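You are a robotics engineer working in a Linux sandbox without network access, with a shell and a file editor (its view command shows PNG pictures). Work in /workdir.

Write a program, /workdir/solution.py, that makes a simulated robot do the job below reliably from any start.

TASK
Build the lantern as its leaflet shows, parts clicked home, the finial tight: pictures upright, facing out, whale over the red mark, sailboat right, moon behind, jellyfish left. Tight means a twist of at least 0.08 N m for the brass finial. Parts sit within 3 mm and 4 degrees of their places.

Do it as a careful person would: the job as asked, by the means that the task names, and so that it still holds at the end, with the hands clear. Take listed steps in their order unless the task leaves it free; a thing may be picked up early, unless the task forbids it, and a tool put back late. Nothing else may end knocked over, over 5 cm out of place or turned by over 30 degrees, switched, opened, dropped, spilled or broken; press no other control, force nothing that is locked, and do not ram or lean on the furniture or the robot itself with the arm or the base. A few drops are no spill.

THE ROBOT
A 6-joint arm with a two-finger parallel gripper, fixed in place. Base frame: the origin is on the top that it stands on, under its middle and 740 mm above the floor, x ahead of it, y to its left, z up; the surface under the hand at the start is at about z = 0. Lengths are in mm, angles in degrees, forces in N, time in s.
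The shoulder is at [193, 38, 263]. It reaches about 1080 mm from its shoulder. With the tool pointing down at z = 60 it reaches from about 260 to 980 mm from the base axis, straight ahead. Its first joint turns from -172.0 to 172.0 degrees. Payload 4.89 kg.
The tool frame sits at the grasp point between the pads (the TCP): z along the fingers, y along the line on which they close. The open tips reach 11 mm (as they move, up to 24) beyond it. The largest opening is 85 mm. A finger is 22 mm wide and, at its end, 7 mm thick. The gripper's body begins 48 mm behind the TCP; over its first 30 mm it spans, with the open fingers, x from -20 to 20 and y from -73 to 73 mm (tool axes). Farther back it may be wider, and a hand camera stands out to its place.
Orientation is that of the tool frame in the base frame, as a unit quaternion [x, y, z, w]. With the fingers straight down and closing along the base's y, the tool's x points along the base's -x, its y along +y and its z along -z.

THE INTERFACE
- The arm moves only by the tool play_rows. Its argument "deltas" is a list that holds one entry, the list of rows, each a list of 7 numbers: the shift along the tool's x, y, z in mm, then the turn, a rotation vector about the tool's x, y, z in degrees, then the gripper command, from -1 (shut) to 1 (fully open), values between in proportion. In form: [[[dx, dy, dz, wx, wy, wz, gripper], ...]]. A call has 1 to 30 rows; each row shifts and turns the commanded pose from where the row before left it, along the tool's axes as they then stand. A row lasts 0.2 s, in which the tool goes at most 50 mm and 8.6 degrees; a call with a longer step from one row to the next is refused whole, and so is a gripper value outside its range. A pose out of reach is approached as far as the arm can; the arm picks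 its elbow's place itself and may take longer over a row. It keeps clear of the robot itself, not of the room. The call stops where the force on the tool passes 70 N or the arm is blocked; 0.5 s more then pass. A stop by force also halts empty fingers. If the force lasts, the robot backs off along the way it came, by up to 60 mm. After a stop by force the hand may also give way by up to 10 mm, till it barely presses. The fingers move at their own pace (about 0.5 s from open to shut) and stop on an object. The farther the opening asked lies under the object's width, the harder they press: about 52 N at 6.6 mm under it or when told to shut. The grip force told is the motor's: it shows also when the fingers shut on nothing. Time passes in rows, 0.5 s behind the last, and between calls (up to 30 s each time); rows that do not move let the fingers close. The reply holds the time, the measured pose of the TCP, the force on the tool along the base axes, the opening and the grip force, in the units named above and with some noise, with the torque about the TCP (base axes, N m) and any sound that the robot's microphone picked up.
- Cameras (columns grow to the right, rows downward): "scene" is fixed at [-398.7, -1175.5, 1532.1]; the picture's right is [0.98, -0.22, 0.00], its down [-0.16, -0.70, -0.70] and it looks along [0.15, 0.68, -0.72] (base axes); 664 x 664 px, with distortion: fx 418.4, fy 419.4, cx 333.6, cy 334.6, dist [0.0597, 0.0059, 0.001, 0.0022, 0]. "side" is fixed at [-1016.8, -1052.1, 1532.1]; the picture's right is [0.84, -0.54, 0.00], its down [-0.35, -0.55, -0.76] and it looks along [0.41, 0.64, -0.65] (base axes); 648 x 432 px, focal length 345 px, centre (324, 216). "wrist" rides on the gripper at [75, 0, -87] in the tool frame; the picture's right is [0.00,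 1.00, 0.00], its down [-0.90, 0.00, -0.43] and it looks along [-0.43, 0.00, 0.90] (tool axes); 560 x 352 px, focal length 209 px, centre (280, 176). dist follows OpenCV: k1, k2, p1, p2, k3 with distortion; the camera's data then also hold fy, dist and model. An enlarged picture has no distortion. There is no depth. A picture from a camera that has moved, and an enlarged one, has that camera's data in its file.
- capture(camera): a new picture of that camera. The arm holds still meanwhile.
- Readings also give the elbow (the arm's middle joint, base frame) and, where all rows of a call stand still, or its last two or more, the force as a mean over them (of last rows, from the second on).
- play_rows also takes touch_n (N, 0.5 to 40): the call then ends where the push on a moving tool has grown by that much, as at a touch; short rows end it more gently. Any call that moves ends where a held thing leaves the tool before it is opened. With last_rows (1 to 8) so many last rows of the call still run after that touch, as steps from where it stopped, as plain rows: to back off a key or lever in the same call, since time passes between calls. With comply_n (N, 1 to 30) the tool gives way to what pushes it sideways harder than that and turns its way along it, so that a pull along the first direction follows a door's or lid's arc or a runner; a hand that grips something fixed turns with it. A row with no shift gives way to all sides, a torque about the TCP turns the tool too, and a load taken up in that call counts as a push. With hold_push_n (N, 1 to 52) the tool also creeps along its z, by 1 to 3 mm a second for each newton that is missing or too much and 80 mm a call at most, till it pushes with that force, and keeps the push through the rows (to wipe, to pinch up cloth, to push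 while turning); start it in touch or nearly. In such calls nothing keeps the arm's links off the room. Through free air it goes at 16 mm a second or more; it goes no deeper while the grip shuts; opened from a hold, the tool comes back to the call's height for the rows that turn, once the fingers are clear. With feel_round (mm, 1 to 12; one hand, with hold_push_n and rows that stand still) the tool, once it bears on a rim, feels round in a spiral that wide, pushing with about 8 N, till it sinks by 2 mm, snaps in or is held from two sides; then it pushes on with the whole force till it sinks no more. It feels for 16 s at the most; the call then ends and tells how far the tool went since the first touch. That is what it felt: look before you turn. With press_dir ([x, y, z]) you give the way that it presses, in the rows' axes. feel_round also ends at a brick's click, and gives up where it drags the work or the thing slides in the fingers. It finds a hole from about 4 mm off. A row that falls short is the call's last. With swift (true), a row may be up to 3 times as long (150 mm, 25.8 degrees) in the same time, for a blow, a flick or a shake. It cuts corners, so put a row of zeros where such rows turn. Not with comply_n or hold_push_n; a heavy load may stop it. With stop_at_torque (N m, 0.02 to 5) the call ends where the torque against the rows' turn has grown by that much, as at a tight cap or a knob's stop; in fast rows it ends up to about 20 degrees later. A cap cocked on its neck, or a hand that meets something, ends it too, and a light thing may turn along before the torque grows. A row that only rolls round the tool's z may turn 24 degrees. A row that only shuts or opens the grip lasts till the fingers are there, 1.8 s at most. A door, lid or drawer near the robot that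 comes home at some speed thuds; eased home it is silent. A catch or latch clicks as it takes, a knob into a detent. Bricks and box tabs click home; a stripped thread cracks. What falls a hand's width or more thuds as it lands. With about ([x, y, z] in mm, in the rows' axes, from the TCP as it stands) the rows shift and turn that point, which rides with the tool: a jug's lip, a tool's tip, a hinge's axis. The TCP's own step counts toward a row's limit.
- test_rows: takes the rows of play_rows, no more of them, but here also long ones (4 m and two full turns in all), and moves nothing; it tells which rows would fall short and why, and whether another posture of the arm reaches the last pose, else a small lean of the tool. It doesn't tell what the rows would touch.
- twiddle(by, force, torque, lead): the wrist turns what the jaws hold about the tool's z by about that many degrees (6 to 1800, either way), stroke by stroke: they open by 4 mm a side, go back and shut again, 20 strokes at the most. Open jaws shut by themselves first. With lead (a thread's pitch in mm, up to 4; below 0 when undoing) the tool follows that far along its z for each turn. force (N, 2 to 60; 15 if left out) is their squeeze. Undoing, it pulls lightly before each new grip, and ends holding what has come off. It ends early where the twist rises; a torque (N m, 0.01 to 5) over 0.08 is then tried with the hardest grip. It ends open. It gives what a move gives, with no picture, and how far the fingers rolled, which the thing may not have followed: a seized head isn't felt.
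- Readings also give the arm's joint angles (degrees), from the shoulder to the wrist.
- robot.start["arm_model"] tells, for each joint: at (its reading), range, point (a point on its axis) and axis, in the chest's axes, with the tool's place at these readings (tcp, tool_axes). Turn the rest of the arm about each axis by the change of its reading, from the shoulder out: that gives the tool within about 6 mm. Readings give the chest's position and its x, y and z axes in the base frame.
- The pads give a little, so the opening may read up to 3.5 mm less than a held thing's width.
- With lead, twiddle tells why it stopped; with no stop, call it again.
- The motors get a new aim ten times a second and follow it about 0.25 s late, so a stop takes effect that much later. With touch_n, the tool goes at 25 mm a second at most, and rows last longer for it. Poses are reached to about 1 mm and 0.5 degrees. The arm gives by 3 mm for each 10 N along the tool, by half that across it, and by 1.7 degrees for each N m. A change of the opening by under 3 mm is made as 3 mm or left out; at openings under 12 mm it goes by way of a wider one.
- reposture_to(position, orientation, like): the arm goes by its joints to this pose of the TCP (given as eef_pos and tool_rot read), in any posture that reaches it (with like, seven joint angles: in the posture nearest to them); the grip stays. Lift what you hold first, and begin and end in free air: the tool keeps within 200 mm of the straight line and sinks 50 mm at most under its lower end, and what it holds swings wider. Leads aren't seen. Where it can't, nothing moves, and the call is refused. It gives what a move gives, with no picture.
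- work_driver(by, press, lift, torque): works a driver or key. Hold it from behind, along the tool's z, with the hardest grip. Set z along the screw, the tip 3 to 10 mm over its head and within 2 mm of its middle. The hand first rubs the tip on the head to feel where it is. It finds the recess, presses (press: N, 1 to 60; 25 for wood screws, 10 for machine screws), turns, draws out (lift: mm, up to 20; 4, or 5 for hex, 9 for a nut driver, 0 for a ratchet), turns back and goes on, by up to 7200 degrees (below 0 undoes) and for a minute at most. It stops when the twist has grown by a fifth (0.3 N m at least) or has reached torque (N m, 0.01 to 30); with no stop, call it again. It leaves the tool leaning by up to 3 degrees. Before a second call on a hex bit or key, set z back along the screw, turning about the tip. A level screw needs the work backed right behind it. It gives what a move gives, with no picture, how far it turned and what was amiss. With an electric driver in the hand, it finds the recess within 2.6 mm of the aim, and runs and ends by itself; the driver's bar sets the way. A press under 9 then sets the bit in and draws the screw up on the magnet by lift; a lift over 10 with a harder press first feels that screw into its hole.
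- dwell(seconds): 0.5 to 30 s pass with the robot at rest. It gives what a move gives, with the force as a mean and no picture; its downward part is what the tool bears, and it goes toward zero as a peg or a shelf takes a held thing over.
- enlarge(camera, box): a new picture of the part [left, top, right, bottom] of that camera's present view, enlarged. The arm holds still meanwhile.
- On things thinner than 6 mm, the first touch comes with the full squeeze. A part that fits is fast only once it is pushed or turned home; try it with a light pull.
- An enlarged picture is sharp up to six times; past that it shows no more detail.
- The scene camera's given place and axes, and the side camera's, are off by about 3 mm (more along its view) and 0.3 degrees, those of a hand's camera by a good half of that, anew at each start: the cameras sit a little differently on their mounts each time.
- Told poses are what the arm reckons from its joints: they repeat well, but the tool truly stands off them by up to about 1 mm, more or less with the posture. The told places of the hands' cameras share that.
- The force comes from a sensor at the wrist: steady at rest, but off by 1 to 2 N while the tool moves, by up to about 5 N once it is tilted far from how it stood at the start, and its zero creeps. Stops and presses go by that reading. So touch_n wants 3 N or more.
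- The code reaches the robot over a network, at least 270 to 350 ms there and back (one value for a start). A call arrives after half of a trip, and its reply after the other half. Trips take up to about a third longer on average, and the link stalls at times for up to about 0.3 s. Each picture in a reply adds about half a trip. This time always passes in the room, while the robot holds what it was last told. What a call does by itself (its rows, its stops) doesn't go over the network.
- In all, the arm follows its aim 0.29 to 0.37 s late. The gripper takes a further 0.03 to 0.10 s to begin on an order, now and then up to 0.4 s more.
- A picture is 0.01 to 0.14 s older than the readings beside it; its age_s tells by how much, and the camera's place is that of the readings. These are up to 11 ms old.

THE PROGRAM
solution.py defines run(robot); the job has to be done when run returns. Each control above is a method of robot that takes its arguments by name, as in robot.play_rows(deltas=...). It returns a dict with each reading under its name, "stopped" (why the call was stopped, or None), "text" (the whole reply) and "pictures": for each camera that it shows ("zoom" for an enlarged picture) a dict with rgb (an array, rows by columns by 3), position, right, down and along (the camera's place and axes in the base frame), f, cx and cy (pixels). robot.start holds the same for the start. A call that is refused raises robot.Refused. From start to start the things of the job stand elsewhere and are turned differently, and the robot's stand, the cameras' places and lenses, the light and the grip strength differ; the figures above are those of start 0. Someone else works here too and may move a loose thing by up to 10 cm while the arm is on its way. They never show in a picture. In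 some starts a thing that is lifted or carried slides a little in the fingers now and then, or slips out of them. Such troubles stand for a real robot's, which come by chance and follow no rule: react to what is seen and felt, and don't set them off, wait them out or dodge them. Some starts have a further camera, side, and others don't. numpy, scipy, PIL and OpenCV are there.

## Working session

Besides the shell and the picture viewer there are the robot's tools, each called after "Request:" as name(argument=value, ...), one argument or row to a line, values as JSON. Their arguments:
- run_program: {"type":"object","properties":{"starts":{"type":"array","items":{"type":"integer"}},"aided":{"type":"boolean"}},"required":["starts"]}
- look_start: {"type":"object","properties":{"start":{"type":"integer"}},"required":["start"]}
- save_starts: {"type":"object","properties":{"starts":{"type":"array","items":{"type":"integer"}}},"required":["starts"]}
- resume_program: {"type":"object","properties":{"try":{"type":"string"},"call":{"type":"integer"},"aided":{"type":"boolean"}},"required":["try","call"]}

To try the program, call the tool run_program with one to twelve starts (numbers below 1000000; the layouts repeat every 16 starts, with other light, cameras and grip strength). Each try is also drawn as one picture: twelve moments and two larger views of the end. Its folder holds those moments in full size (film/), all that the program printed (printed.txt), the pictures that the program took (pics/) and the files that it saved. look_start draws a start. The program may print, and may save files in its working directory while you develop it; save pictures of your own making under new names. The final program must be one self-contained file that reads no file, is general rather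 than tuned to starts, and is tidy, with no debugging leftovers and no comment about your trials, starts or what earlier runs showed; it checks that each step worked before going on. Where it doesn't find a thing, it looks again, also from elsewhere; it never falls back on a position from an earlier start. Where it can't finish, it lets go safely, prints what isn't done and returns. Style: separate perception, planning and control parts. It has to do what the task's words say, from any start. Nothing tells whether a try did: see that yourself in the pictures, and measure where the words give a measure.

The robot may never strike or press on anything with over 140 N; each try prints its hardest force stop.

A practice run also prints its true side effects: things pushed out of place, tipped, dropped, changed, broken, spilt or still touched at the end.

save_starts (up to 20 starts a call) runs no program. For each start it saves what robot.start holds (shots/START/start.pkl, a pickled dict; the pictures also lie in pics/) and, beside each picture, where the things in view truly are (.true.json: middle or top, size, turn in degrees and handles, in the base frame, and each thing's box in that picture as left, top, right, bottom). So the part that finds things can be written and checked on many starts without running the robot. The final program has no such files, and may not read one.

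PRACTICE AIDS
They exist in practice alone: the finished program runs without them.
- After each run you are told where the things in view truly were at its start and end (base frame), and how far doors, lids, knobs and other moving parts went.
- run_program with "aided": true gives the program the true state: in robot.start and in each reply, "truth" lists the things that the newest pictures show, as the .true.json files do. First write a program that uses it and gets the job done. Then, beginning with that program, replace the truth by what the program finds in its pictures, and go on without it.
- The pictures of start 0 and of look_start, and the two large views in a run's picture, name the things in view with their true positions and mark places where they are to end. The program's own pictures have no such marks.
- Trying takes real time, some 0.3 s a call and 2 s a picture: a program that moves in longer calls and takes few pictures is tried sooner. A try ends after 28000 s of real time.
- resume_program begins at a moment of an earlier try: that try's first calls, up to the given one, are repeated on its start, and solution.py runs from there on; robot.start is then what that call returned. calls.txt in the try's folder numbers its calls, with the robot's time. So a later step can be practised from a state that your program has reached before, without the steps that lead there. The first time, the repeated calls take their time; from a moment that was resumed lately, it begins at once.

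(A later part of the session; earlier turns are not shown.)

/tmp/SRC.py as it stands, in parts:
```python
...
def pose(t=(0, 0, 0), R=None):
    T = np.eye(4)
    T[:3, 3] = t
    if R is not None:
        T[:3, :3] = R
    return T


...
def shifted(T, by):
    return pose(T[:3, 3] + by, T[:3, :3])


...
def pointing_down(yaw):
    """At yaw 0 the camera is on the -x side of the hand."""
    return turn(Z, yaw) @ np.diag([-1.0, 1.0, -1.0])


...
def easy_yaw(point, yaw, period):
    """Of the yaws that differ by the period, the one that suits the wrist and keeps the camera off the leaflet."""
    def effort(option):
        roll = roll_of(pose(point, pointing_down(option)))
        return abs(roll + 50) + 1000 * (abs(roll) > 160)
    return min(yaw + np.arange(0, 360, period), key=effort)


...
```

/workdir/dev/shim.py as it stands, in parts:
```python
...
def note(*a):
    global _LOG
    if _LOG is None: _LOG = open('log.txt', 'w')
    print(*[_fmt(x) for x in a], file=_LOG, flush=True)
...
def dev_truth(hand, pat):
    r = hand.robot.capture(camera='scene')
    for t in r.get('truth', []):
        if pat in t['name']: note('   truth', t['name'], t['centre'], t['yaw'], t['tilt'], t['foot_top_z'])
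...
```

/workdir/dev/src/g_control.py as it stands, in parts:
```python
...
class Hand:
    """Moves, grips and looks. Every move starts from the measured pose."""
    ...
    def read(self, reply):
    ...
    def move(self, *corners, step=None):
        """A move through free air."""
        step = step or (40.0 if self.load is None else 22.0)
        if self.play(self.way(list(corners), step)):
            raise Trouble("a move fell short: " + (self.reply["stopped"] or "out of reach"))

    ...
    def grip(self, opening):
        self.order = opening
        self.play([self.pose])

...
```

```bash
cd /workdir/dev; cat shim.py off.py build.py mont.py; ls /workdir/runs; ls /workdir/runs/011_start2 | head -100; cat /workdir/shots/2/pics/*scene.true.json | head -120
```

```text
# ---- development shim (not part of the final program)
import pickle as _pickle, time as _time
_LOG = None; _HAND = None; _N = [0]; _TRUTH = {}
def _fmt(x):
    if isinstance(x, Thing): return f'[{x.middle[0]:.1f} {x.middle[1]:.1f} {x.middle[2]:.1f} y{yaw_of(x.T):.1f} t{tilt_of(x.T):.1f}]'
    if isinstance(x, np.ndarray) and x.shape == (4, 4): return f'<{x[0,3]:.1f} {x[1,3]:.1f} {x[2,3]:.1f} lean{lean_of(x):.0f} roll{roll_of(x):.0f}>'
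    if isinstance(x, np.ndarray): return '(' + ' '.join(f'{v:.2f}' for v in x.ravel()) + ')'
    if isinstance(x, (float, np.floating)): return f'{x:.2f}'
    return str(x)
def note(*a):
    global _LOG
    if _LOG is None: _LOG = open('log.txt', 'w')
    print(*[_fmt(x) for x in a], file=_LOG, flush=True)
def note_reply(hand):
    global _HAND
    _HAND = hand; r = hand.reply
    skip = ('clock', 'eef_pos', 'tool_rot', 'ft_force', 'torque:', 'opening', 'gripper_force', 'joint', 'elbow', 'chest', 'truth', 'mean force', 'stopped in row')
    extra = [l[:150] for l in r['text'].split('\n') if l and not l.startswith(skip) and not r.get('pictures')]
    _TRUTH['now'] = r.get('truth') or _TRUTH.get('now') or []
    note('      .', r['clock'], hand.pose, 'F', r['ft_force'], 'T', r['torque'], 'o', r['opening'], (r['stopped'] or '')[:60], 'PIC' if r.get('pictures') else '', *extra)
def note_picture(r):
    _TRUTH['now'] = r.get('truth') or _TRUTH.get('now') or []
def _near(thing):
    ts = [t for t in _TRUTH.get('now', []) if 'jig' not in t['name'] and 'leaflet' not in t['name']]
    key = {PUCK: 'puck', POST: 'post', PANEL: 'panel', FRAME: 'frame', ROOF: 'roof', FINIAL: 'finial', BASE: 'base'}.get(thing.shape, '?')
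    ts = [t for t in ts if key in t['name']]
    return min(ts, key=lambda t: np.linalg.norm(thing.middle - t['centre'])) if ts else None
_NAMES = {v: k for k, v in list(globals().items()) if isinstance(v, Shape)}
def keep(tag, views, thing=None, known=()):
    _N[0] += 1
    t = thing and _near(thing)
    if t: note('   truth', t['name'], t['centre'], t['yaw'], t['tilt'], '#', _N[0])
    data = dict(views=[dict(png=cv2.imencode('.png', v.rgb)[1], f=v.focal, c=v.centre, told=v.told, tool=v.tool, opening=v.opening) for v in views],
                mount=_HAND.mount, thing=thing and (_NAMES[thing.shape], thing.T), known=[(_NAMES[k.shape], k.T) for k in known], truth=_TRUTH.get('now'))
    with open(f'k{_N[0]:03d}_{tag.replace(" ", "_")}.pkl', 'wb') as f: _pickle.dump(data, f)
def dev_truth(hand, pat):
    r = hand.robot.capture(camera='scene')
    for t in r.get('truth', []):
        if pat in t['name']: note('   truth', t['name'], t['centre'], t['yaw'], t['tilt'], t['foot_top_z'])
def dev_read_panel(panel, views, known):
    t = _near(panel)
    if abs(wrap(yaw_of(panel.T) - (t['yaw'] - 90))) > 90: panel = Thing(PANEL, panel.T @ upright((0, 0, 0), 180))
    return t['name'].split()[0], panel
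import glob,pickle,sys,time
src=''.join(open(f).read() for f in sorted(glob.glob('/workdir/dev/src/[a-z]_*.py')))
exec(compile(src,'SRC','exec'))
open('/tmp/SRC.py','w').write(src)
def load(f): return pickle.load(open(f,'rb'))
def oldview(f,mount=np.eye(4),opening=85):
    p=load(f); v=View(p,pose(p['eef'],Rotation.from_quat(p['rot']).as_matrix()),opening,mount); v.truth=p.get('truth'); return v
def draw(view,things,others=(),sc=2,gamma=.8,crop=None):
    im=cv2.resize((255*(view.rgb[...,::-1]/255.)**gamma).astype(np.uint8),None,fx=sc,fy=sc,interpolation=cv2.INTER_CUBIC)
    for th in things:
        pts,_,off,w=match_edges(th,view,.5,[o for o in others if o is not th])
        for q,o,ww in zip(view.project(pts),off,w):
            ok=ww>0 and abs(o)<max(1,.45*view.scale(th.middle))
            cv2.circle(im,(int(q[0]*sc*8-4),int(q[1]*sc*8-4)),8,(0,255,0) if ok else (0,0,255),-1,cv2.LINE_AA,3)
    if crop:
        u,v=view.project(things[0].middle)*sc; u=int(np.clip(u-crop/2,0,im.shape[1]-crop)); v=int(np.clip(v-crop/2,0,im.shape[0]-crop)); im=im[v:v+crop,u:u+crop]
    return im
def sheet(ims,cols,out='/tmp/m.png'):
    h=max(i.shape[0] for i in ims); w=max(i.shape[1] for i in ims); M=np.zeros(((len(ims)+cols-1)//cols*h,cols*w,3),np.uint8)
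    for k,i in enumerate(ims): M[k//cols*h:k//cols*h+i.shape[0],k%cols*w:k%cols*w+i.shape[1]]=i
    cv2.imwrite(out,M)
def desc(th): return f'{np.round(th.middle,2)} yaw {yaw_of(th.T):.2f} tilt {tilt_of(th.T):.2f}'
def note(*a): pass
def kload(f):
    d=load(f); vs=[]
    for v in d['views']:
        T=v['told']; vs.append(View(dict(rgb=cv2.imdecode(v['png'],1),f=v['f'],cx=v['c'][0],cy=v['c'][1],position=T[:3,3],right=T[:3,0],down=T[:3,1],along=T[:3,2]),v['tool'],v['opening'],d['mount']))
    mk=lambda x: x and Thing(globals()[x[0]],x[1])
    return vs,mk(d['thing']),[mk(k) for k in d['known']],d['truth']
def nominal():
    T=upright([235,-490,9]); P={'base':Thing(BASE,T),'top frame':Thing(FRAME,T@pose(FRAME_REST))}
    for k,h in enumerate(POST_HOLES): P[f'post {k+1}']=Thing(POST,T@pose(h))
    for n,h in zip(('whale','jellyfish','moon','sailboat'),PANEL_SLOTS): P[n+' panel']=Thing(PANEL,T@upright(h,180))
    return Thing(JIG,T),P
def tdesc(x): return f'<{x[0,3]:.1f} {x[1,3]:.1f} {x[2,3]:.1f} lean{lean_of(x):.0f} roll{roll_of(x):.0f} cam{x[2,0]:+.1f}>'
import glob,sys,re
src=''.join(open(f).read() for f in sorted(glob.glob('/workdir/dev/src/[a-z]_*.py')))
mode=sys.argv[1]
if mode=='final':
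    src=''.join(l for l in src.splitlines(True) if not l.rstrip().endswith('# DEV'))
else:
    src+=open('/workdir/dev/shim.py').read()
    for extra in sys.argv[2:]: src+='\n'+open(extra).read()
compile(src,'solution.py','exec')
open('/workdir/solution.py','w').write(src)
print(mode,len(src.splitlines()),'lines')
import sys,cv2,numpy as np
out,cols=sys.argv[1],int(sys.argv[2]); sc=float(sys.argv[3]); fs=sys.argv[4:]
ims=[cv2.imread(f) for f in fs]
ims=[cv2.resize(i,None,fx=sc,fy=sc,interpolation=cv2.INTER_CUBIC if sc>=1 else cv2.INTER_AREA) for i in ims]
h=max(i.shape[0] for i in ims); w=max(i.shape[1] for i in ims)
rows=(len(ims)+cols-1)//cols
M=np.zeros((rows*h,cols*w,3),np.uint8)
for k,(i,f) in enumerate(zip(ims,fs)):
    i=i.copy(); t=f.split('/')[-1][:-4]
    if len({g.split('/')[-2] for g in fs if '/' in g})>1: t=f.split('/')[-2]+' '+t
    cv2.putText(i,t,(4,14),0,0.45,(0,0,0),3); cv2.putText(i,t,(4,14),0,0.45,(0,255,255),1)
    M[k//cols*h:k//cols*h+i.shape[0],k%cols*w:k%cols*w+i.shape[1]]=i
cv2.imwrite(out,M)
002_start0
003_start0
004_start0
005_start0
006_start0
007_start1
007_start11
007_start2
007_start3
007_start4
007_start6
008_start1
009_start1
010_start0
010_start2
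010_start4
011_start0
011_start2
012_start0
calls.txt
film
film.png
k001_calibrate.pkl
k002_survey.pkl
k003_examine_LED_puck.pkl
k004_examine_LED_puck.pkl
k005_pick_LED_puck.pkl
k006_hold.pkl
k007_examine_LED_puck.pkl
k008_pick_LED_puck.pkl
k009_hold.pkl
k010_examine_LED_puck.pkl
k011_examine_post_1.pkl
k012_pick_post_1.pkl
k013_hold.pkl
k014_examine_post_1.pkl
k015_examine_post_2.pkl
k016_pick_post_2.pkl
k017_hold.pkl
k018_examine_post_2.pkl
k019_examine_post_3.pkl
k020_pick_post_3.pkl
k021_hold.pkl
k022_hold.pkl
k023_examine_post_3.pkl
k024_examine_post_3.pkl
k025_examine_post_3.pkl
k026_examine_post_3.pkl
k027_pick_post_3.pkl
k028_hold.pkl
k029_examine_post_3.pkl
k030_examine_post_4.pkl
k031_pick_post_4.pkl
k032_hold.pkl
k033_hold.pkl
k034_examine_post_4.pkl
k035_examine_panel_1.pkl
k036_examine_whale_panel.pkl
k037_pick_whale_panel.pkl
k038_hold.pkl
k039_hold.pkl
k040_hold.pkl
k041_hold.pkl
k042_hold.pkl
k043_examine_whale_panel.pkl
k044_examine_panel_2.pkl
k045_examine_panel_3.pkl
k046_examine_panel_4.pkl
k047_examine_sailboat_panel.pkl
k048_pick_sailboat_panel.pkl
k049_hold.pkl
k050_examine_sailboat_panel.pkl
k051_examine_moon_panel.pkl
k052_pick_moon_panel.pkl
k053_hold.pkl
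k054_examine_moon_panel.pkl
k055_examine_jellyfish_panel.pkl
k056_pick_jellyfish_panel.pkl
k057_hold.pkl
k058_examine_jellyfish_panel.pkl
k059_examine_top_frame.pkl
k060_pick_top_frame.pkl
k061_hold.pkl
k062_hold.pkl
k063_hold.pkl
k064_examine_top_frame.pkl
k065_examine_roof.pkl
k066_pick_roof.pkl
k067_hold.pkl
k068_examine_roof.pkl
k069_examine_finial.pkl
k070_search_finial.pkl
k071_examine_finial.pkl
k072_pick_finial.pkl
k073_examine_finial.pkl
k074_pick_finial.pkl
k075_hold.pkl
k076_examine_finial.pkl
k077_pick_finial.pkl
k078_hold.pkl
k079_examine_finial.pkl
k080_pick_finial.pkl
k081_hold.pkl
k082_examine_finial.pkl
log.txt
pics
printed.txt
solution.py
{"time_s": 0.0, "things": [{"name": "whale panel", "centre": [200.0, -255.0, 53.0], "size": [75.0, 3.0, 88.0], "yaw": -90.0, "tilt": 0, "foot_top_z": [9.0, 97.0], "box": [376, 399, 383, 426]}, {"name": "sailboat panel", "centre": [310.0, -365.0, 53.0], "size": [75.0, 3.0, 88.0], "yaw": -90.0, "tilt": 0, "foot_top_z": [9.0, 97.0], "box": [399, 430, 407, 459]}, {"name": "moon panel", "centre": [200.0, -365.0, 53.0], "size": [75.0, 3.0, 88.0], "yaw": -90.0, "tilt": 0, "foot_top_z": [9.0, 97.0], "box": [369, 422, 377, 451]}, {"name": "jellyfish panel", "centre": [310.0, -255.0, 53.0], "size": [75.0, 3.0, 88.0], "yaw": -90.0, "tilt": 0, "foot_top_z": [9.0, 97.0], "box": [405, 407, 412, 430]}, {"name": "lantern top frame", "centre": [323.0, -620.0, 24.0], "size": [108.0, 108.0, 9.0], "yaw": -90.0, "tilt": 0, "foot_top_z": [19.0, 28.0], "box": [371, 498, 411, 545]}, {"name": "led puck", "centre": [134.0, -490.0, 17.0], "size": [42.0, 42.0, 23.0], "yaw": 54.0, "tilt": 20, "foot_top_z": [-3.0, 38.0], "box": [339, 461, 352, 474]}, {"name": "grooved post", "centre": [307.0, -712.0, 63.0], "size": [14.0, 14.0, 106.0], "yaw": -90.0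, "tilt": 0, "foot_top_z": [10.0, 116.0], "box": [377, 536, 385, 553]}, {"name": "grooved post", "centre": [307.0, -758.0, 63.0], "size": [14.0, 14.0, 106.0], "yaw": -90.0, "tilt": 0, "foot_top_z": [10.0, 116.0], "box": [373, 552, 382, 570]}, {"name": "grooved post", "centre": [353.0, -712.0, 63.0], "size": [14.0, 14.0, 106.0], "yaw": -90.0, "tilt": 0, "foot_top_z": [10.0, 116.0], "box": [392, 541, 401, 559]}, {"name": "grooved post", "centre": [353.0, -758.0, 63.0], "size": [14.0, 14.0, 106.0], "yaw": -90.0, "tilt": 0, "foot_top_z": [10.0, 116.0], "box": [389, 558, 398, 576]}, {"name": "lantern roof", "centre": [133.0, -765.0, 38.0], "size": [114.0, 114.0, 62.0], "yaw": -14.0, "tilt": 12, "foot_top_z": [-6.0, 83.0], "box": [296, 523, 347, 579]}, {"name": "brass finial", "centre": [238.0, -602.0, 21.0], "size": [22.0, 22.0, 24.0], "yaw": -92.0, "tilt": 0, "foot_top_z": [9.0, 33.0], "box": [363, 503, 370, 511]}]}
```

View /workdir/runs/011_start2/film.png

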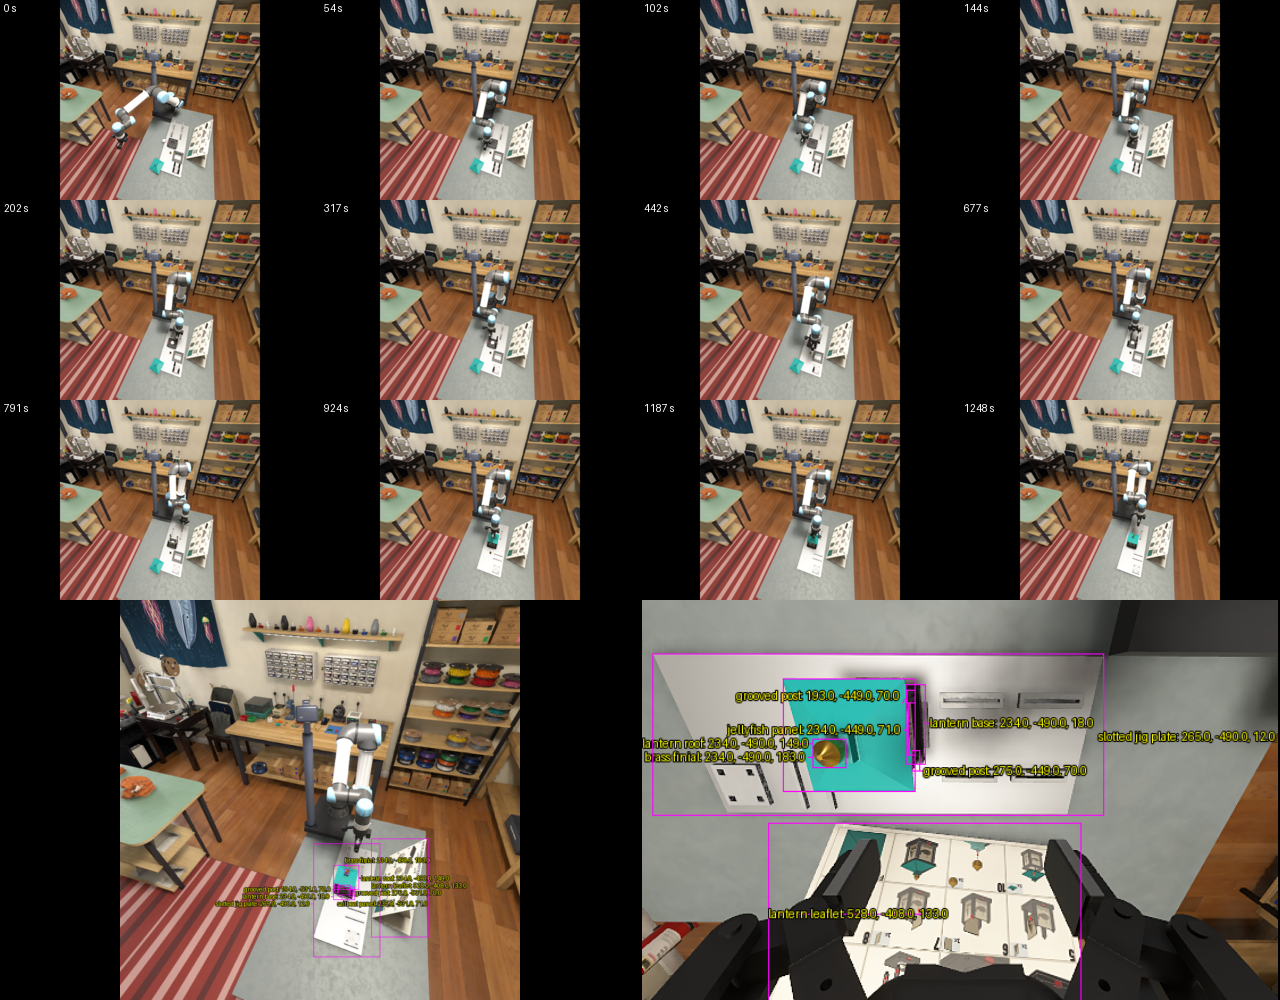

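```bash
cd /workdir/runs/011_start2; grep -v '^      \.' log.txt | cut -c1-220 | tail -75; tail -30 calls.txt | cut -c1-200
```

```text
   truth brass finial [238.0, -602.0, 21.0] -92.00 0 # 71
STEP finial error 194.83 31.16
stage finial [235.5 -610.7 21.0 y120.0 t0.0] tool <239.9 -626.9 34.1 lean48 roll-6>
pick finial 0.28 [237.6 -601.9 23.1 y110.2 t31.1] tool <236.0 -610.0 42.8 lean19 roll-8> 40
   truth brass finial [238.0, -602.0, 21.0] -92.00 0 # 72
TROUBLE finial the finial is no longer where it was
examine finial 0.40 [237.6 -602.0 23.4 y-84.2 t29.0] guess [237.6 -601.8 23.2 y-83.2 t31.2]
  searched 0.43 [237.5 -602.2 23.1 y-88.3 t30.1]
   truth brass finial [238.0, -602.0, 21.0] -92.00 0 # 73
STEP finial error 195.18 30.04
stage finial [235.5 -610.7 21.0 y120.0 t0.0] tool <243.9 -625.2 34.1 lean48 roll-14>
pick finial 0.34 [237.7 -602.4 22.8 y109.7 t30.1] tool <240.2 -609.7 42.8 lean18 roll-13> 40
   truth brass finial [238.0, -602.0, 21.0] -92.00 0 # 74
hold 0.43 (-7.22 -0.19 29.50) prior (-7.14 0.00 29.51)
   truth brass finial [236.0, -610.0, 33.0] -85.00 30 # 75
lower (0, 0) 3.25
examine finial 0.14 [234.9 -608.9 23.7 y119.6 t2.8] guess [235.5 -610.1 24.3 y119.7 t0.1]
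  searched 0.53 [232.2 -603.5 21.1 y-176.0 t3.0]
   truth brass finial [233.0, -603.0, 21.0] -83.00 0 # 76
STEP finial error 197.54 2.98
stage finial [205.5 -620.8 21.0 y0.0 t0.0] tool <202.9 -623.4 36.6 lean12 roll-138>
pick finial 0.66 [232.2 -603.5 21.2 y0.0 t2.4] tool <230.2 -606.7 36.6 lean12 roll-135> 40
   truth brass finial [233.0, -603.0, 21.0] -83.00 0 # 77
hold 0.51 (1.74 -0.10 27.26) prior (1.96 -0.00 27.33)
  slid 0.64 (0.36 -0.27 28.44) (0.36 -0.41 0.00)
   truth brass finial [206.0, -620.0, 35.0] -83.00 2 # 78
lower (0, 0) -0.16
examine finial 0.39 [204.7 -622.3 21.2 y-4.8 t5.0] guess [205.7 -621.3 20.9 y-0.2 t0.2]
  searched 0.58 [204.6 -622.8 21.4 y1.8 t2.7]
   truth brass finial [205.0, -622.0, 21.0] -83.00 0 # 79
STEP finial error 210.96 2.66
pick finial 0.48 [204.6 -622.8 21.4 y0.1 t2.2] tool <205.0 -623.4 36.4 lean3 roll-43> 40
   truth brass finial [205.0, -622.0, 21.0] -83.00 0 # 80
hold 0.43 (-0.38 -0.18 26.92) prior (-0.42 0.00 26.91)
  slid 0.55 (-1.55 -0.46 27.65) (-1.98 -1.99 -0.00)
  slid 0.62 (-2.28 -0.61 28.21) (-3.11 -3.11 -0.00)
   truth brass finial [233.0, -490.0, 208.0] -81.00 2 # 81
lower (0, 0) 3.59
twiddle clock: 1186.7
eef_pos: [238.1, -492.6, 209.0]
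tool_rot: [0.925, -0.377, -0.033, -0.022]
ft_force: [-0.3, 0.1, -0.7]
mean force: [-0.65, 0.13, -0.62]
torque: [0.02, 0.0, 0.01]
opening: 32.6
gripper_force: 0.0
joint angles: [-83.9, 13.7, 0.0, 110.2, 119.8, 92.2, 140.5]
elbow: [78.0, -99.0, 676.0]
chest position: [0.0, 0.1, 263.1]
chest axes: [[1.0, 0.0, 0.0], [0.0, 1.0, 0.0], [0.0, 0.0, 1.0]]
fingers rolled: 900.0
strokes: 6 None
   truth brass finial [235.0, -490.0, 185.0] 114.00 0 [173.0, 197.0]
twiddle clock: 1240.5
eef_pos: [237.4, -493.5, 218.6]
tool_rot: [0.454, 0.89, 0.016, -0.041]
ft_force: [-0.4, -0.5, 0.1]
mean force: [-0.38, -0.88, 0.71]
torque: [0.04, -0.05, 0.0]
opening: 0.0
gripper_force: 38.1
joint angles: [-83.7, 13.1, 0.0, 109.2, 118.3, 92.9, -29.5]
elbow: [78.0, -94.9, 677.0]
chest position: [0.0, 0.1, 263.1]
chest axes: [[1.0, 0.0, 0.0], [0.0, 1.0, 0.0], [0.0, 0.0, 1.0]]
fingers rolled: 550.0
strokes: 4
stopped: the grip shut on nothing the grip shut on nothing
   truth brass finial [234.0, -490.0, 183.0] -80.00 0 [171.0, 195.0]
TROUBLE finial a move fell short: stopped in row 3: the held thing left the tool; the commanded pose is now the measured one
support roof 0.70 [233.3 -490.9 150.9 y90.1 t0.0]
examine finial 0.41 [233.4 -490.1 185.5 y0.8 t2.5] guess [234.4 -490.6 186.5 y0.7 t0.2]
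  searched 0.47 [233.8 -491.0 183.8 y-29.9 t1.2]
   truth brass finial [234.0, -490.0, 183.0] -80.00 0 # 82
STEP finial error 1.04 1.14
725 1105.8 s play_rows
726 1107.1 s play_rows
727 1108.3 s play_rows
728 1109.5 s play_rows
729 1110.7 s play_rows
730 1112.9 s play_rows
731 1114.1 s play_rows
732 1115.4 s play_rows
733 1116.6 s play_rows
734 1117.8 s play_rows
735 1119.2 s play_rows
736 1120.8 s play_rows
737 1125.3 s play_rows
738 1125.6 s enlarge
739 1127.2 s play_rows
740 1128.4 s play_rows
741 1129.6 s play_rows
742 1130.8 s play_rows
743 1132.1 s play_rows
744 1134.5 s play_rows
745 1186.7 s twiddle
746 1187.1 s capture
747 1188.5 s play_rows
748 1240.5 s twiddle
749 1240.8 s capture
750 1242.3 s play_rows
751 1244.8 s play_rows
752 1245.1 s enlarge
753 1247.6 s play_rows
754 1247.9 s enlarge
```

```bash
cd /workdir/runs/011_start2; grep '^      \.' log.txt | tail -22 | cut -c1-230; ls pics | tail; cat printed.txt | tail; ls /workdir/runs/011_start2/film
```

```text
      . 1109.50 <205.6 -624.0 66.8 lean2 roll-44> F [-0.6, -0.2, 0.0] T [0.05, -0.06, -0.01] o 40.50  
      . 1110.70 <205.8 -624.0 65.8 lean2 roll-44> F [-0.5, 0.0, -0.1] T [0.01, -0.06, 0.0] o 40.50  
      . 1112.90 <203.9 -623.8 36.8 lean3 roll-44> F [-0.9, -0.3, 0.2] T [0.07, -0.1, 0.0] o 40.50  
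      . 1114.10 <205.6 -622.9 36.5 lean2 roll-43> F [-0.5, -0.3, -0.2] T [0.07, -0.04, 0.0] o 40.50  
      . 1115.40 <204.4 -623.2 36.5 lean2 roll-44> F [-0.4, -0.5, -0.3] T [0.09, -0.03, -0.01] o 40.50  
      . 1116.60 <206.0 -624.1 36.5 lean2 roll-44> F [-0.5, -0.3, -0.5] T [0.05, -0.05, -0.01] o 40.50  
      . 1117.80 <204.3 -623.2 36.3 lean2 roll-44> F [-0.5, -0.6, -1.0] T [0.1, -0.06, -0.01] o 40.50  
      . 1119.20 <204.4 -623.3 36.3 lean2 roll-43> F [-0.6, -0.4, 0.3] T [0.09, -0.09, -0.01] o 21.80  
      . 1120.80 <204.7 -623.7 55.8 lean2 roll-43> F [-0.8, 0.1, -1.1] T [0.01, -0.09, -0.01] o 21.80  
      . 1125.30 <233.0 -490.0 223.4 lean0 roll-41> F [-0.3, -0.9, -1.1] T [0.14, -0.02, -0.01] o 21.80  
      . 1127.20 <233.6 -490.0 213.9 lean4 roll-40> F [-0.4, -0.4, -0.4] T [0.08, -0.03, -0.01] o 21.80  
      . 1128.40 <233.5 -490.2 213.8 lean4 roll-39> F [-0.3, -0.1, -0.7] T [0.04, -0.02, -0.01] o 21.80  
      . 1129.60 <234.4 -489.0 214.6 lean4 roll-40> F [-1.1, -0.6, -0.8] T [0.1, -0.14, -0.01] o 21.80  
      . 1130.80 <233.3 -490.2 214.3 lean4 roll-40> F [-0.4, -0.3, -0.8] T [0.07, -0.01, 0.0] o 21.80  
      . 1132.10 <234.2 -489.5 214.0 lean4 roll-40> F [-0.3, -0.4, -0.2] T [0.07, -0.01, 0.0] o 21.80  
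      . 1134.50 <234.7 -490.0 202.8 lean4 roll-40> F [-0.3, -0.2, 0.5] T [0.08, -0.11, -0.02] o 21.80 stopped in row 8: the force on the tool changed by as much a 
      . 1186.70 <238.1 -492.6 209.0 lean5 roll140> F [-0.3, 0.1, -0.7] T [0.02, 0.0, 0.01] o 32.60   fingers rolled: 900.0 strokes: 6
      . 1188.50 <233.6 -490.1 199.7 lean5 roll140> F [-1.0, -0.2, -0.5] T [0.05, -0.11, -0.02] o 32.60  
      . 1240.50 <237.4 -493.5 218.6 lean5 roll-29> F [-0.4, -0.5, 0.1] T [0.04, -0.05, 0.0] o 0.00 the grip shut on nothing  fingers rolled: 550.0 strokes: 4 stopped: the grip shut on nothing
      . 1242.30 <238.9 -496.0 249.0 lean5 roll-29> F [-1.1, -0.6, -0.9] T [0.12, -0.13, -0.01] o 0.00 stopped in row 3: the held thing left the tool; the commande 
      . 1244.80 <263.0 -601.2 290.5 lean0 roll-83> F [-0.4, -0.2, -0.3] T [0.02, -0.04, -0.01] o 85.30  
      . 1247.60 <260.7 -379.2 289.1 lean0 roll-81> F [-1.1, -0.4, -0.4] T [0.07, -0.14, 0.0] o 85.30  
795_zoom.json
795_zoom.png
804_scene.json
804_scene.png
807_scene.json
807_scene.png
810_zoom.json
810_zoom.png
812_zoom.json
812_zoom.png
00_0s.png
01_54s.png
02_102s.png
03_144s.png
04_202s.png
05_317s.png
06_442s.png
07_677s.png
08_791s.png
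09_924s.png
10_1187s.png
11_1248s.png
```

```bash
cd /workdir/dev; cat > /tmp/x1.py <<'EOF'
def run(robot):
    robot.start["pictures"] = robot.capture(camera="wrist")["pictures"]
    hand = Hand(robot)
    hand.grip(36)
    goal = pose((234.3, -490.2, 175.4 + 4 + 24.1), pointing_down(easy_yaw(hand.pose[:3,3], 0, 360)))
    hand.move(shifted(hand.pose, 25*Z))
    hand.move(shifted(goal, 25*Z))
    hand.move(goal)
    dev_truth(hand, "finial")
    for by, lead in ((150,1.0),(150,1.0),(300,1.0),(300,None),(600,1.0),(600,1.0),(600,1.0),(600,1.0),(300,1.0)):
        kw = dict(by=by, force=15, torque=0.12)
        if lead: kw['lead']=lead
        before = hand.pose
        hand.read(robot.twiddle(**kw))
        note("twiddle", kw, 'from', before, 'to', hand.pose, hand.reply["text"].split('chest axes')[1].split('\n')[1:], hand.reply["stopped"])
        dev_truth(hand, "finial")
        t = [t for t in robot.capture(camera='wrist')['truth'] if 'finial' in t['name']][0]
        hand.order = 34
        hand.move(pose((234.3, -490.2, t['foot_top_z'][0] + 4 + 24.1), hand.pose[:3,:3]))
    hand.move(shifted(hand.pose, 45*Z))
EOF
python3 build.py dev /tmp/x1.py
```

```text
dev 1597 lines
```

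Request:
resume_program(
  try="011_start2",
  call=744,
  aided=true,
)

```text
start 2: the program ran to its end; ended at 1369 s after 43 calls; force stops 0; side effects: none; picture: runs/013_start2/film.png
truly, at the start (base frame, mm): whale panel middle [200.0, -255.0, 53.0], turned -90.0 degrees; sailboat panel middle [310.0, -365.0, 53.0], turned -90.0 degrees; moon panel middle [200.0, -365.0, 53.0], turned -90.0 degrees; jellyfish panel middle [310.0, -255.0, 53.0], turned -90.0 degrees; lantern top frame middle [323.0, -620.0, 24.0], turned -90.0 degrees; led puck middle [134.0, -490.0, 17.0], turned 54.0 degrees; grooved post middle [307.0, -712.0, 63.0], turned -90.0 degrees; grooved post middle [307.0, -758.0, 63.0], turned -90.0 degrees; grooved post middle [353.0, -712.0, 63.0], turned -90.0 degrees; grooved post middle [353.0, -758.0, 63.0], turned -90.0 degrees; lantern roof middle [133.0, -765.0, 38.0], turned -14.0 degrees; brass finial middle [238.0, -602.0, 21.0], turned -92.0 degrees
truly, at the end (base frame, mm): sailboat panel middle [235.0, -531.0, 71.0], turned -1.0 degrees; lantern top frame middle [235.0, -490.0, 121.0], turned -91.0 degrees; grooved post middle [195.0, -448.0, 70.0], turned -91.0 degrees; grooved post middle [193.0, -530.0, 70.0], turned -91.0 degrees; grooved post middle [277.0, -450.0, 70.0], turned -91.0 degrees; grooved post middle [275.0, -532.0, 70.0], turned -91.0 degrees; lantern roof middle [235.0, -490.0, 149.0], turned -1.0 degrees; brass finial middle [235.0, -490.0, 181.0], turned -82.0 degrees; lantern base middle [235.0, -490.0, 18.0], turned -91.0 degrees; slotted jig plate middle [265.0, -490.0, 12.0], turned -90.0 degrees; lantern leaflet middle [528.0, -408.0, 133.0], turned -97.0 degrees
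```

```bash
cd /workdir/runs/013_start2; cut -c1-330 log.txt
```

```text
      . 1134.50 <234.8 -490.2 202.7 lean4 roll-40> F [-0.3, -0.2, 0.5] T [0.08, -0.11, -0.02] o 21.80 stopped in row 8: the force on the tool changed by as much a PIC
      . 1136.50 <234.8 -490.2 202.7 lean4 roll-40> F [-0.8, -0.5, -0.3] T [0.09, -0.08, -0.01] o 36.40  
      . 1137.90 <234.1 -489.3 227.4 lean4 roll-40> F [-0.2, 0.3, -1.5] T [-0.02, 0.0, 0.0] o 36.40  
      . 1140.10 <234.2 -490.4 228.9 lean0 roll-85> F [-0.6, 0.2, -0.8] T [-0.01, -0.05, -0.01] o 36.40  
      . 1141.30 <234.7 -489.7 203.9 lean0 roll-85> F [-0.4, 0.1, -0.3] T [-0.01, -0.04, -0.02] o 36.40  
   truth brass finial [234.0, -489.0, 187.0] -81.00 0 [175.0, 199.0]
      . 1150.90 <234.2 -489.8 203.3 lean0 roll65> F [-0.8, 0.0, -0.1] T [0.02, -0.1, -0.02] o 32.30   fingers rolled: 150.0 strokes: 2
twiddle {'by': 150, 'force': 15, 'torque': 0.12, 'lead': 1.0} from <234.7 -489.7 203.9 lean0 roll-85> to <234.2 -489.8 203.3 lean0 roll65> ['fingers rolled: 150.0', 'strokes: 2'] None
   truth brass finial [235.0, -489.0, 187.0] 130.00 0 [175.0, 199.0]
      . 1153.20 <234.2 -489.8 203.3 lean0 roll65> F [-0.4, -0.2, 0.0] T [0.04, -0.04, -0.01] o 32.30  
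      . 1170.40 <234.7 -489.7 202.4 lean0 roll95> F [-0.3, 0.1, -0.6] T [0.01, -0.03, -0.01] o 32.60   fingers rolled: 150.0 strokes: 3
twiddle {'by': 150, 'force': 15, 'torque': 0.12, 'lead': 1.0} from <234.2 -489.8 203.3 lean0 roll65> to <234.7 -489.7 202.4 lean0 roll95> ['fingers rolled: 150.0', 'strokes: 3'] None
   truth brass finial [235.0, -490.0, 186.0] -20.00 0 [174.0, 198.0]
      . 1172.60 <234.7 -489.7 202.4 lean0 roll95> F [0.0, -0.3, -0.6] T [0.07, 0.02, -0.01] o 32.60  
      . 1200.00 <234.8 -489.5 201.9 lean0 roll35> F [-0.7, 0.0, -0.8] T [0.02, -0.08, -0.02] o 31.60   fingers rolled: 300.0 strokes: 3
twiddle {'by': 300, 'force': 15, 'torque': 0.12, 'lead': 1.0} from <234.7 -489.7 202.4 lean0 roll95> to <234.8 -489.5 201.9 lean0 roll35> ['fingers rolled: 300.0', 'strokes: 3'] None
   truth brass finial [235.0, -490.0, 186.0] 40.00 0 [174.0, 198.0]
      . 1202.90 <233.9 -490.2 201.9 lean0 roll34> F [-0.4, 0.1, -0.3] T [0.01, -0.04, -0.02] o 34.70  
      . 1222.30 <234.7 -489.9 201.7 lean0 roll154> F [-0.6, -0.4, -0.4] T [0.07, -0.06, -0.01] o 31.60   fingers rolled: 300.0 strokes: 3
twiddle {'by': 300, 'force': 15, 'torque': 0.12} from <233.9 -490.2 201.9 lean0 roll34> to <234.7 -489.9 201.7 lean0 roll154> ['fingers rolled: 300.0', 'strokes: 3'] None
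   truth brass finial [235.0, -490.0, 185.0] 100.00 0 [173.0, 197.0]
      . 1225.20 <234.0 -490.1 201.7 lean0 roll154> F [-0.5, 0.0, -0.5] T [0.02, -0.06, -0.01] o 34.70  
      . 1274.20 <233.6 -490.6 201.2 lean1 roll34> F [-0.7, 0.3, -0.1] T [-0.03, -0.09, -0.01] o 31.60   fingers rolled: 600.0 strokes: 5
twiddle {'by': 600, 'force': 15, 'torque': 0.12, 'lead': 1.0} from <234.0 -490.1 201.7 lean0 roll154> to <233.6 -490.6 201.2 lean1 roll34> ['fingers rolled: 600.0', 'strokes: 5'] None
   truth brass finial [234.0, -490.0, 183.0] -140.00 0 [171.0, 195.0]
      . 1276.50 <233.6 -490.6 199.0 lean1 roll34> F [-0.7, -0.1, -0.4] T [0.02, -0.08, -0.01] o 34.70  
      . 1318.20 <234.1 -491.2 200.0 lean1 roll93> F [-1.1, -0.1, -0.4] T [0.02, -0.16, 0.0] o 31.60   fingers rolled: 600.0 strokes: 5
twiddle {'by': 600, 'force': 15, 'torque': 0.12, 'lead': 1.0} from <233.6 -490.6 199.0 lean1 roll34> to <234.1 -491.2 200.0 lean1 roll93> ['fingers rolled: 600.0', 'strokes: 5'] None
   truth brass finial [234.0, -490.0, 181.0] -19.00 0 [169.0, 193.0]
      . 1321.10 <233.7 -490.2 197.8 lean1 roll93> F [-0.8, -0.3, -0.5] T [0.04, -0.11, 0.0] o 34.70  
      . 1335.30 <233.9 -489.8 198.3 lean1 roll90> F [-0.6, 0.3, -0.6] T [-0.02, -0.07, -0.01] o 31.60 the twist at the wrist rose to the torque asked for  fingers rolled: 38.0 strokes: 2 stopped: the twist at the wrist rose to the torque asked for
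twiddle {'by': 600, 'force': 15, 'torque': 0.12, 'lead': 1.0} from <233.7 -490.2 197.8 lean1 roll93> to <233.9 -489.8 198.3 lean1 roll90> ['fingers rolled: 38.0', 'strokes: 2', 'stopped: the twist at the wrist rose to the torque asked for'] the twist at the wrist rose to the torque asked for
   truth brass finial [235.0, -490.0, 181.0] -77.00 0 [169.0, 193.0]
      . 1338.20 <234.0 -489.9 197.3 lean1 roll90> F [-1.1, -0.5, -0.2] T [0.09, -0.15, 0.01] o 34.30  
      . 1350.50 <234.1 -489.9 197.4 lean1 roll104> F [-1.1, -0.4, -0.6] T [0.08, -0.15, -0.01] o 32.60 the twist at the wrist rose to the torque asked for  fingers rolled: 5.0 strokes: 2 stopped: the twist at the wrist rose to the torque asked for
twiddle {'by': 600, 'force': 15, 'torque': 0.12, 'lead': 1.0} from <234.0 -489.9 197.3 lean1 roll90> to <234.1 -489.9 197.4 lean1 roll104> ['fingers rolled: 5.0', 'strokes: 2', 'stopped: the twist at the wrist rose to the torque asked for'] the twist at the wrist rose to the torque asked for
   truth brass finial [235.0, -490.0, 181.0] -79.00 0 [169.0, 193.0]
      . 1352.70 <234.1 -489.9 197.4 lean1 roll104> F [-1.2, -0.4, 0.0] T [0.08, -0.16, 0.0] o 32.60  
      . 1364.80 <234.3 -489.9 197.6 lean1 roll111> F [-0.8, -0.5, -0.6] T [0.08, -0.11, -0.01] o 32.00 the twist at the wrist rose to the torque asked for  fingers rolled: 1.0 strokes: 2 stopped: the twist at the wrist rose to the torque asked for
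twiddle {'by': 300, 'force': 15, 'torque': 0.12, 'lead': 1.0} from <234.1 -489.9 197.4 lean1 roll104> to <234.3 -489.9 197.6 lean1 roll111> ['fingers rolled: 1.0', 'strokes: 2', 'stopped: the twist at the wrist rose to the torque asked for'] the twist at the wrist rose to the torque asked for
   truth brass finial [235.0, -490.0, 181.0] -82.00 0 [169.0, 193.0]
      . 1367.70 <234.3 -489.9 197.5 lean1 roll111> F [-0.5, -0.3, -0.1] T [0.06, -0.06, -0.02] o 34.70  
      . 1369.20 <234.4 -489.6 242.3 lean1 roll111> F [-0.4, 0.2, -1.0] T [-0.02, -0.05, -0.03] o 34.70  
```

```bash
cd /workdir/runs/012_start0; sed -n '/^def run/,$p' solution.py | tail -40; cut -c1-200 log.txt | grep -v '^      \.' | head -80
```

```text
def note_picture(r):
    _TRUTH['now'] = r.get('truth') or _TRUTH.get('now') or []
def _near(thing):
    ts = [t for t in _TRUTH.get('now', []) if 'jig' not in t['name'] and 'leaflet' not in t['name']]
    key = {PUCK: 'puck', POST: 'post', PANEL: 'panel', FRAME: 'frame', ROOF: 'roof', FINIAL: 'finial', BASE: 'base'}.get(thing.shape, '?')
    ts = [t for t in ts if key in t['name']]
    return min(ts, key=lambda t: np.linalg.norm(thing.middle - t['centre'])) if ts else None
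_NAMES = {v: k for k, v in list(globals().items()) if isinstance(v, Shape)}
def keep(tag, views, thing=None, known=()):
    _N[0] += 1
    t = thing and _near(thing)
    if t: note('   truth', t['name'], t['centre'], t['yaw'], t['tilt'], '#', _N[0])
    data = dict(views=[dict(png=cv2.imencode('.png', v.rgb)[1], f=v.focal, c=v.centre, told=v.told, tool=v.tool, opening=v.opening) for v in views],
                mount=_HAND.mount, thing=thing and (_NAMES[thing.shape], thing.T), known=[(_NAMES[k.shape], k.T) for k in known], truth=_TRUTH.get('now'))
    with open(f'k{_N[0]:03d}_{tag.replace(" ", "_")}.pkl', 'wb') as f: _pickle.dump(data, f)
def dev_truth(hand, pat):
    r = hand.robot.capture(camera='scene')
    for t in r.get('truth', []):
        if pat in t['name']: note('   truth', t['name'], t['centre'], t['yaw'], t['tilt'], t['foot_top_z'])
def dev_read_panel(panel, views, known):
    t = _near(panel)
    if abs(wrap(yaw_of(panel.T) - (t['yaw'] - 90))) > 90: panel = Thing(PANEL, panel.T @ upright((0, 0, 0), 180))
    return t['name'].split()[0], panel

def run(robot):
    h = Hand(robot)
    g = pose([235, -490, 200], pointing_down(0)); h.move(g)
    def step(d, tag, n=1):
        d = np.array(d, float)
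        h.read(robot.play_rows(deltas=[[[-d[0] / n, d[1] / n, -d[2] / n, 0, 0, 0, 1.0]] * n])); c[:] += d
        note('E', tag, c.copy(), h.pose[:3, 3] - g[:3, 3] - c, rotvec(h.pose[:3, :3] @ g[:3, :3].T), h.reply['joint angles'])
    c = np.zeros(3)
    for ax in (X, Y):
        for s in (1, -1):
            for i in range(9): step(0.3 * s * ax, 'xy')
    for i in range(6): step([0, 0, -2], 'down')
    for i in range(3): step([0, 0, 10], 'up', 2); step([0, 0, -10], 'down', 2)
    for i in range(3): step([0, 0, 0], 'still')
    for i in range(3): step([6, 0, 10], 'up', 2); step([-6, 0, -10], 'down', 2)
    for i in range(3): step([-6, 0, 10], 'up', 2); step([6, 0, -10], 'down', 2)
E xy (0.30 0.00 0.00) (-0.50 -0.30 0.10) (0.00 0.00 0.00) [-85.3, 12.2, 0.0, 114.8, 127.0, 90.0, -85.3]
E xy (0.60 0.00 0.00) (-0.80 -0.30 0.10) (0.00 0.00 0.00) [-85.3, 12.2, 0.0, 114.8, 127.0, 90.0, -85.3]
E xy (0.90 0.00 0.00) (0.20 -0.60 0.10) (0.00 0.00 0.00) [-85.2, 12.3, 0.0, 114.7, 127.0, 90.0, -85.2]
E xy (1.20 0.00 0.00) (-0.10 -0.60 0.10) (0.00 0.00 0.00) [-85.2, 12.3, 0.0, 114.7, 127.0, 90.0, -85.2]
E xy (1.50 0.00 0.00) (-0.40 -0.60 0.10) (0.00 0.00 0.00) [-85.2, 12.3, 0.0, 114.7, 127.0, 90.0, -85.2]
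E xy (1.80 0.00 0.00) (-0.70 -0.60 0.10) (0.00 0.00 0.00) [-85.2, 12.3, 0.0, 114.7, 127.0, 90.0, -85.2]
E xy (2.10 0.00 0.00) (-0.20 -0.50 0.50) (0.00 0.00 0.00) [-85.1, 12.4, 0.0, 114.6, 127.0, 90.0, -85.1]
E xy (2.40 0.00 0.00) (-0.50 -0.50 0.60) (0.00 0.00 0.00) [-85.1, 12.4, 0.0, 114.6, 127.0, 90.0, -85.1]
E xy (2.70 0.00 0.00) (-0.80 -0.50 0.60) (0.00 0.00 0.00) [-85.1, 12.4, 0.0, 114.6, 127.0, 90.0, -85.1]
E xy (2.40 0.00 0.00) (-0.50 -0.50 0.60) (0.00 0.00 0.00) [-85.1, 12.4, 0.0, 114.6, 127.0, 90.0, -85.1]
E xy (2.10 0.00 0.00) (-0.20 -0.50 0.60) (0.00 0.00 0.00) [-85.1, 12.4, 0.0, 114.6, 127.0, 90.0, -85.1]
E xy (1.80 0.00 0.00) (0.10 -0.50 0.60) (0.00 0.00 0.00) [-85.1, 12.4, 0.0, 114.6, 127.0, 90.0, -85.1]
E xy (1.50 0.00 0.00) (-0.60 -0.50 0.20) (0.00 0.00 0.00) [-85.2, 12.3, 0.0, 114.7, 127.0, 90.0, -85.2]
E xy (1.20 0.00 0.00) (-0.20 -0.50 0.20) (0.00 0.00 0.00) [-85.2, 12.3, 0.0, 114.7, 127.0, 90.0, -85.2]
E xy (0.90 0.00 0.00) (0.10 -0.50 0.20) (0.00 0.00 0.00) [-85.2, 12.3, 0.0, 114.7, 127.0, 90.0, -85.2]
E xy (0.60 0.00 0.00) (0.40 -0.50 0.20) (0.00 0.00 0.00) [-85.2, 12.3, 0.0, 114.7, 127.0, 90.0, -85.2]
E xy (0.30 0.00 0.00) (-0.50 -0.30 0.30) (0.00 0.00 0.00) [-85.3, 12.2, 0.0, 114.8, 127.1, 90.0, -85.3]
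E xy (-0.00 0.00 0.00) (-0.20 -0.30 0.30) (0.00 0.00 0.00) [-85.3, 12.2, 0.0, 114.8, 127.1, 90.0, -85.3]
E xy (-0.00 0.30 0.00) (-0.20 -0.60 0.30) (0.00 0.00 0.00) [-85.3, 12.2, 0.0, 114.8, 127.1, 90.0, -85.3]
E xy (-0.00 0.60 0.00) (-0.20 -0.90 0.30) (0.00 0.00 0.00) [-85.3, 12.2, 0.0, 114.8, 127.1, 90.0, -85.3]
E xy (-0.00 0.90 0.00) (0.20 -0.30 0.00) (0.00 0.00 0.00) [-85.3, 12.1, 0.0, 115.0, 127.1, 90.0, -85.3]
E xy (-0.00 1.20 0.00) (0.20 -0.60 -0.10) (0.00 0.00 0.00) [-85.3, 12.1, 0.0, 115.0, 127.1, 90.0, -85.3]
E xy (-0.00 1.50 0.00) (0.20 -0.90 -0.10) (0.00 0.00 0.00) [-85.3, 12.1, 0.0, 115.0, 127.1, 90.0, -85.3]
E xy (-0.00 1.80 0.00) (-0.70 0.00 0.30) (0.00 0.00 0.00) [-85.3, 12.0, 0.0, 115.1, 127.1, 90.0, -85.4]
E xy (-0.00 2.10 0.00) (-0.60 -0.30 0.20) (0.00 0.00 0.00) [-85.3, 12.0, 0.0, 115.1, 127.1, 90.0, -85.4]
E xy (-0.00 2.40 0.00) (-0.60 -0.60 0.20) (0.00 0.00 0.00) [-85.3, 12.0, 0.0, 115.1, 127.1, 90.0, -85.4]
E xy (-0.00 2.70 0.00) (-0.30 -0.10 0.20) (0.00 0.00 0.00) [-85.3, 11.9, 0.0, 115.3, 127.2, 90.0, -85.3]
E xy (-0.00 2.40 0.00) (-0.30 0.20 0.20) (0.00 0.00 0.00) [-85.3, 11.9, 0.0, 115.3, 127.2, 90.0, -85.3]
E xy (-0.00 2.10 0.00) (-0.70 -0.30 0.10) (0.00 0.00 0.00) [-85.3, 12.0, 0.0, 115.1, 127.1, 90.0, -85.4]
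E xy (-0.00 1.80 0.00) (-0.70 -0.10 0.20) (0.00 0.00 0.00) [-85.3, 12.0, 0.0, 115.1, 127.1, 90.0, -85.4]
E xy (-0.00 1.50 0.00) (-0.70 0.30 0.20) (0.00 0.00 0.00) [-85.3, 12.0, 0.0, 115.1, 127.1, 90.0, -85.4]
E xy (-0.00 1.20 0.00) (-0.80 -0.60 0.10) (0.00 0.00 0.00) [-85.4, 12.1, 0.0, 115.0, 127.1, 90.0, -85.4]
E xy (-0.00 0.90 0.00) (-0.70 -0.30 0.10) (0.00 0.00 0.00) [-85.4, 12.1, 0.0, 115.0, 127.1, 90.0, -85.4]
E xy (-0.00 0.60 0.00) (-0.70 0.00 0.10) (0.00 0.00 0.00) [-85.4, 12.1, 0.0, 115.0, 127.1, 90.0, -85.4]
E xy (-0.00 0.30 0.00) (-0.70 0.30 0.10) (0.00 0.00 0.00) [-85.4, 12.1, 0.0, 115.0, 127.1, 90.0, -85.4]
E xy (-0.00 -0.00 0.00) (0.00 -0.30 0.00) (0.00 0.00 0.00) [-85.3, 12.3, 0.0, 114.8, 127.1, 90.0, -85.3]
E down (-0.00 -0.00 -2.00) (0.00 -0.60 0.20) (0.00 0.00 0.00) [-85.3, 12.4, 0.0, 114.9, 127.3, 90.0, -85.3]
E down (-0.00 -0.00 -4.00) (-0.20 -0.30 0.10) (0.00 0.00 0.00) [-85.3, 12.6, 0.0, 115.0, 127.7, 90.0, -85.3]
E down (-0.00 -0.00 -6.00) (0.10 -0.30 0.20) (0.00 0.00 0.00) [-85.3, 12.8, 0.0, 115.2, 128.0, 90.0, -85.3]
E down (-0.00 -0.00 -8.00) (0.00 -0.60 0.30) (0.00 0.00 0.00) [-85.3, 13.0, 0.0, 115.3, 128.3, 90.0, -85.3]
E down (-0.00 -0.00 -10.00) (0.00 -0.40 0.30) (0.00 0.00 0.00) [-85.3, 13.2, 0.0, 115.4, 128.6, 90.0, -85.3]
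E down (-0.00 -0.00 -12.00) (-0.10 -0.50 0.00) (0.00 0.00 0.00) [-85.3, 13.4, 0.0, 115.6, 128.9, 90.0, -85.3]
E up (-0.00 -0.00 -2.00) (-0.20 -0.30 0.10) (0.00 0.00 0.00) [-85.3, 12.4, 0.0, 114.9, 127.4, 90.0, -85.3]
E down (-0.00 -0.00 -12.00) (0.00 -0.80 0.70) (0.00 0.00 0.00) [-85.3, 13.3, 0.0, 115.5, 128.9, 90.0, -85.3]
E up (-0.00 -0.00 -2.00) (0.00 -0.30 0.50) (0.00 0.00 0.00) [-85.3, 12.4, 0.0, 115.0, 127.3, 90.0, -85.3]
E down (-0.00 -0.00 -12.00) (-0.10 -0.40 0.20) (0.00 0.00 0.00) [-85.3, 13.3, 0.0, 115.6, 129.0, 90.0, -85.3]
E up (-0.00 -0.00 -2.00) (-0.20 -0.20 0.10) (0.00 0.00 0.00) [-85.3, 12.4, 0.0, 115.0, 127.4, 90.0, -85.3]
E down (-0.00 -0.00 -12.00) (-0.20 -0.50 0.70) (0.00 0.00 0.00) [-85.3, 13.3, 0.0, 115.6, 128.9, 90.0, -85.3]
E still (-0.00 -0.00 -12.00) (-0.20 -0.40 0.60) (0.00 0.00 0.00) [-85.3, 13.3, 0.0, 115.6, 128.9, 90.0, -85.3]
E still (-0.00 -0.00 -12.00) (-0.20 -0.40 0.60) (0.00 0.00 0.00) [-85.3, 13.3, 0.0, 115.6, 128.9, 90.0, -85.3]
E still (-0.00 -0.00 -12.00) (-0.20 -0.40 0.60) (0.00 0.00 0.00) [-85.3, 13.3, 0.0, 115.6, 128.9, 90.0, -85.3]
E up (6.00 -0.00 -2.00) (0.00 -0.40 0.80) (0.00 0.00 0.00) [-84.6, 12.7, 0.0, 114.6, 127.2, 90.0, -84.6]
E down (0.00 -0.00 -12.00) (-0.60 -0.20 0.50) (0.00 0.00 0.00) [-85.3, 13.3, 0.0, 115.6, 128.9, 90.0, -85.4]
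E up (6.00 -0.00 -2.00) (0.10 -0.20 0.60) (0.00 0.00 0.00) [-84.6, 12.6, 0.0, 114.6, 127.2, 90.0, -84.6]
E down (0.00 -0.00 -12.00) (-0.70 -0.50 0.50) (0.00 0.00 0.00) [-85.4, 13.3, 0.0, 115.6, 128.9, 90.0, -85.4]
E up (6.00 -0.00 -2.00) (-0.10 -0.40 0.10) (0.00 0.00 0.00) [-84.6, 12.7, 0.0, 114.6, 127.3, 90.0, -84.6]
E down (0.00 -0.00 -12.00) (-0.40 -0.50 0.70) (0.00 0.00 0.00) [-85.3, 13.3, 0.0, 115.6, 128.9, 90.0, -85.4]
E up (-6.00 -0.00 -2.00) (0.20 -0.30 0.70) (0.00 0.00 0.00) [-86.0, 12.1, 0.0, 115.2, 127.4, 90.0, -86.0]
E down (0.00 -0.00 -12.00) (-0.40 0.20 0.30) (0.00 0.00 0.00) [-85.3, 13.2, 0.0, 115.7, 128.9, 90.0, -85.4]
E up (-6.00 -0.00 -2.00) (0.00 -0.30 0.50) (0.00 0.00 0.00) [-86.0, 12.1, 0.0, 115.3, 127.4, 90.0, -86.0]
E down (0.00 -0.00 -12.00) (-0.30 0.10 0.10) (0.00 0.00 0.00) [-85.3, 13.3, 0.0, 115.7, 129.0, 90.0, -85.3]
E up (-6.00 -0.00 -2.00) (-0.50 -0.50 0.60) (0.00 0.00 0.00) [-86.0, 12.1, 0.0, 115.3, 127.4, 90.0, -86.1]
E down (0.00 -0.00 -12.00) (-0.20 -0.20 0.80) (0.00 0.00 0.00) [-85.3, 13.3, 0.0, 115.6, 128.9, 90.0, -85.3]
```

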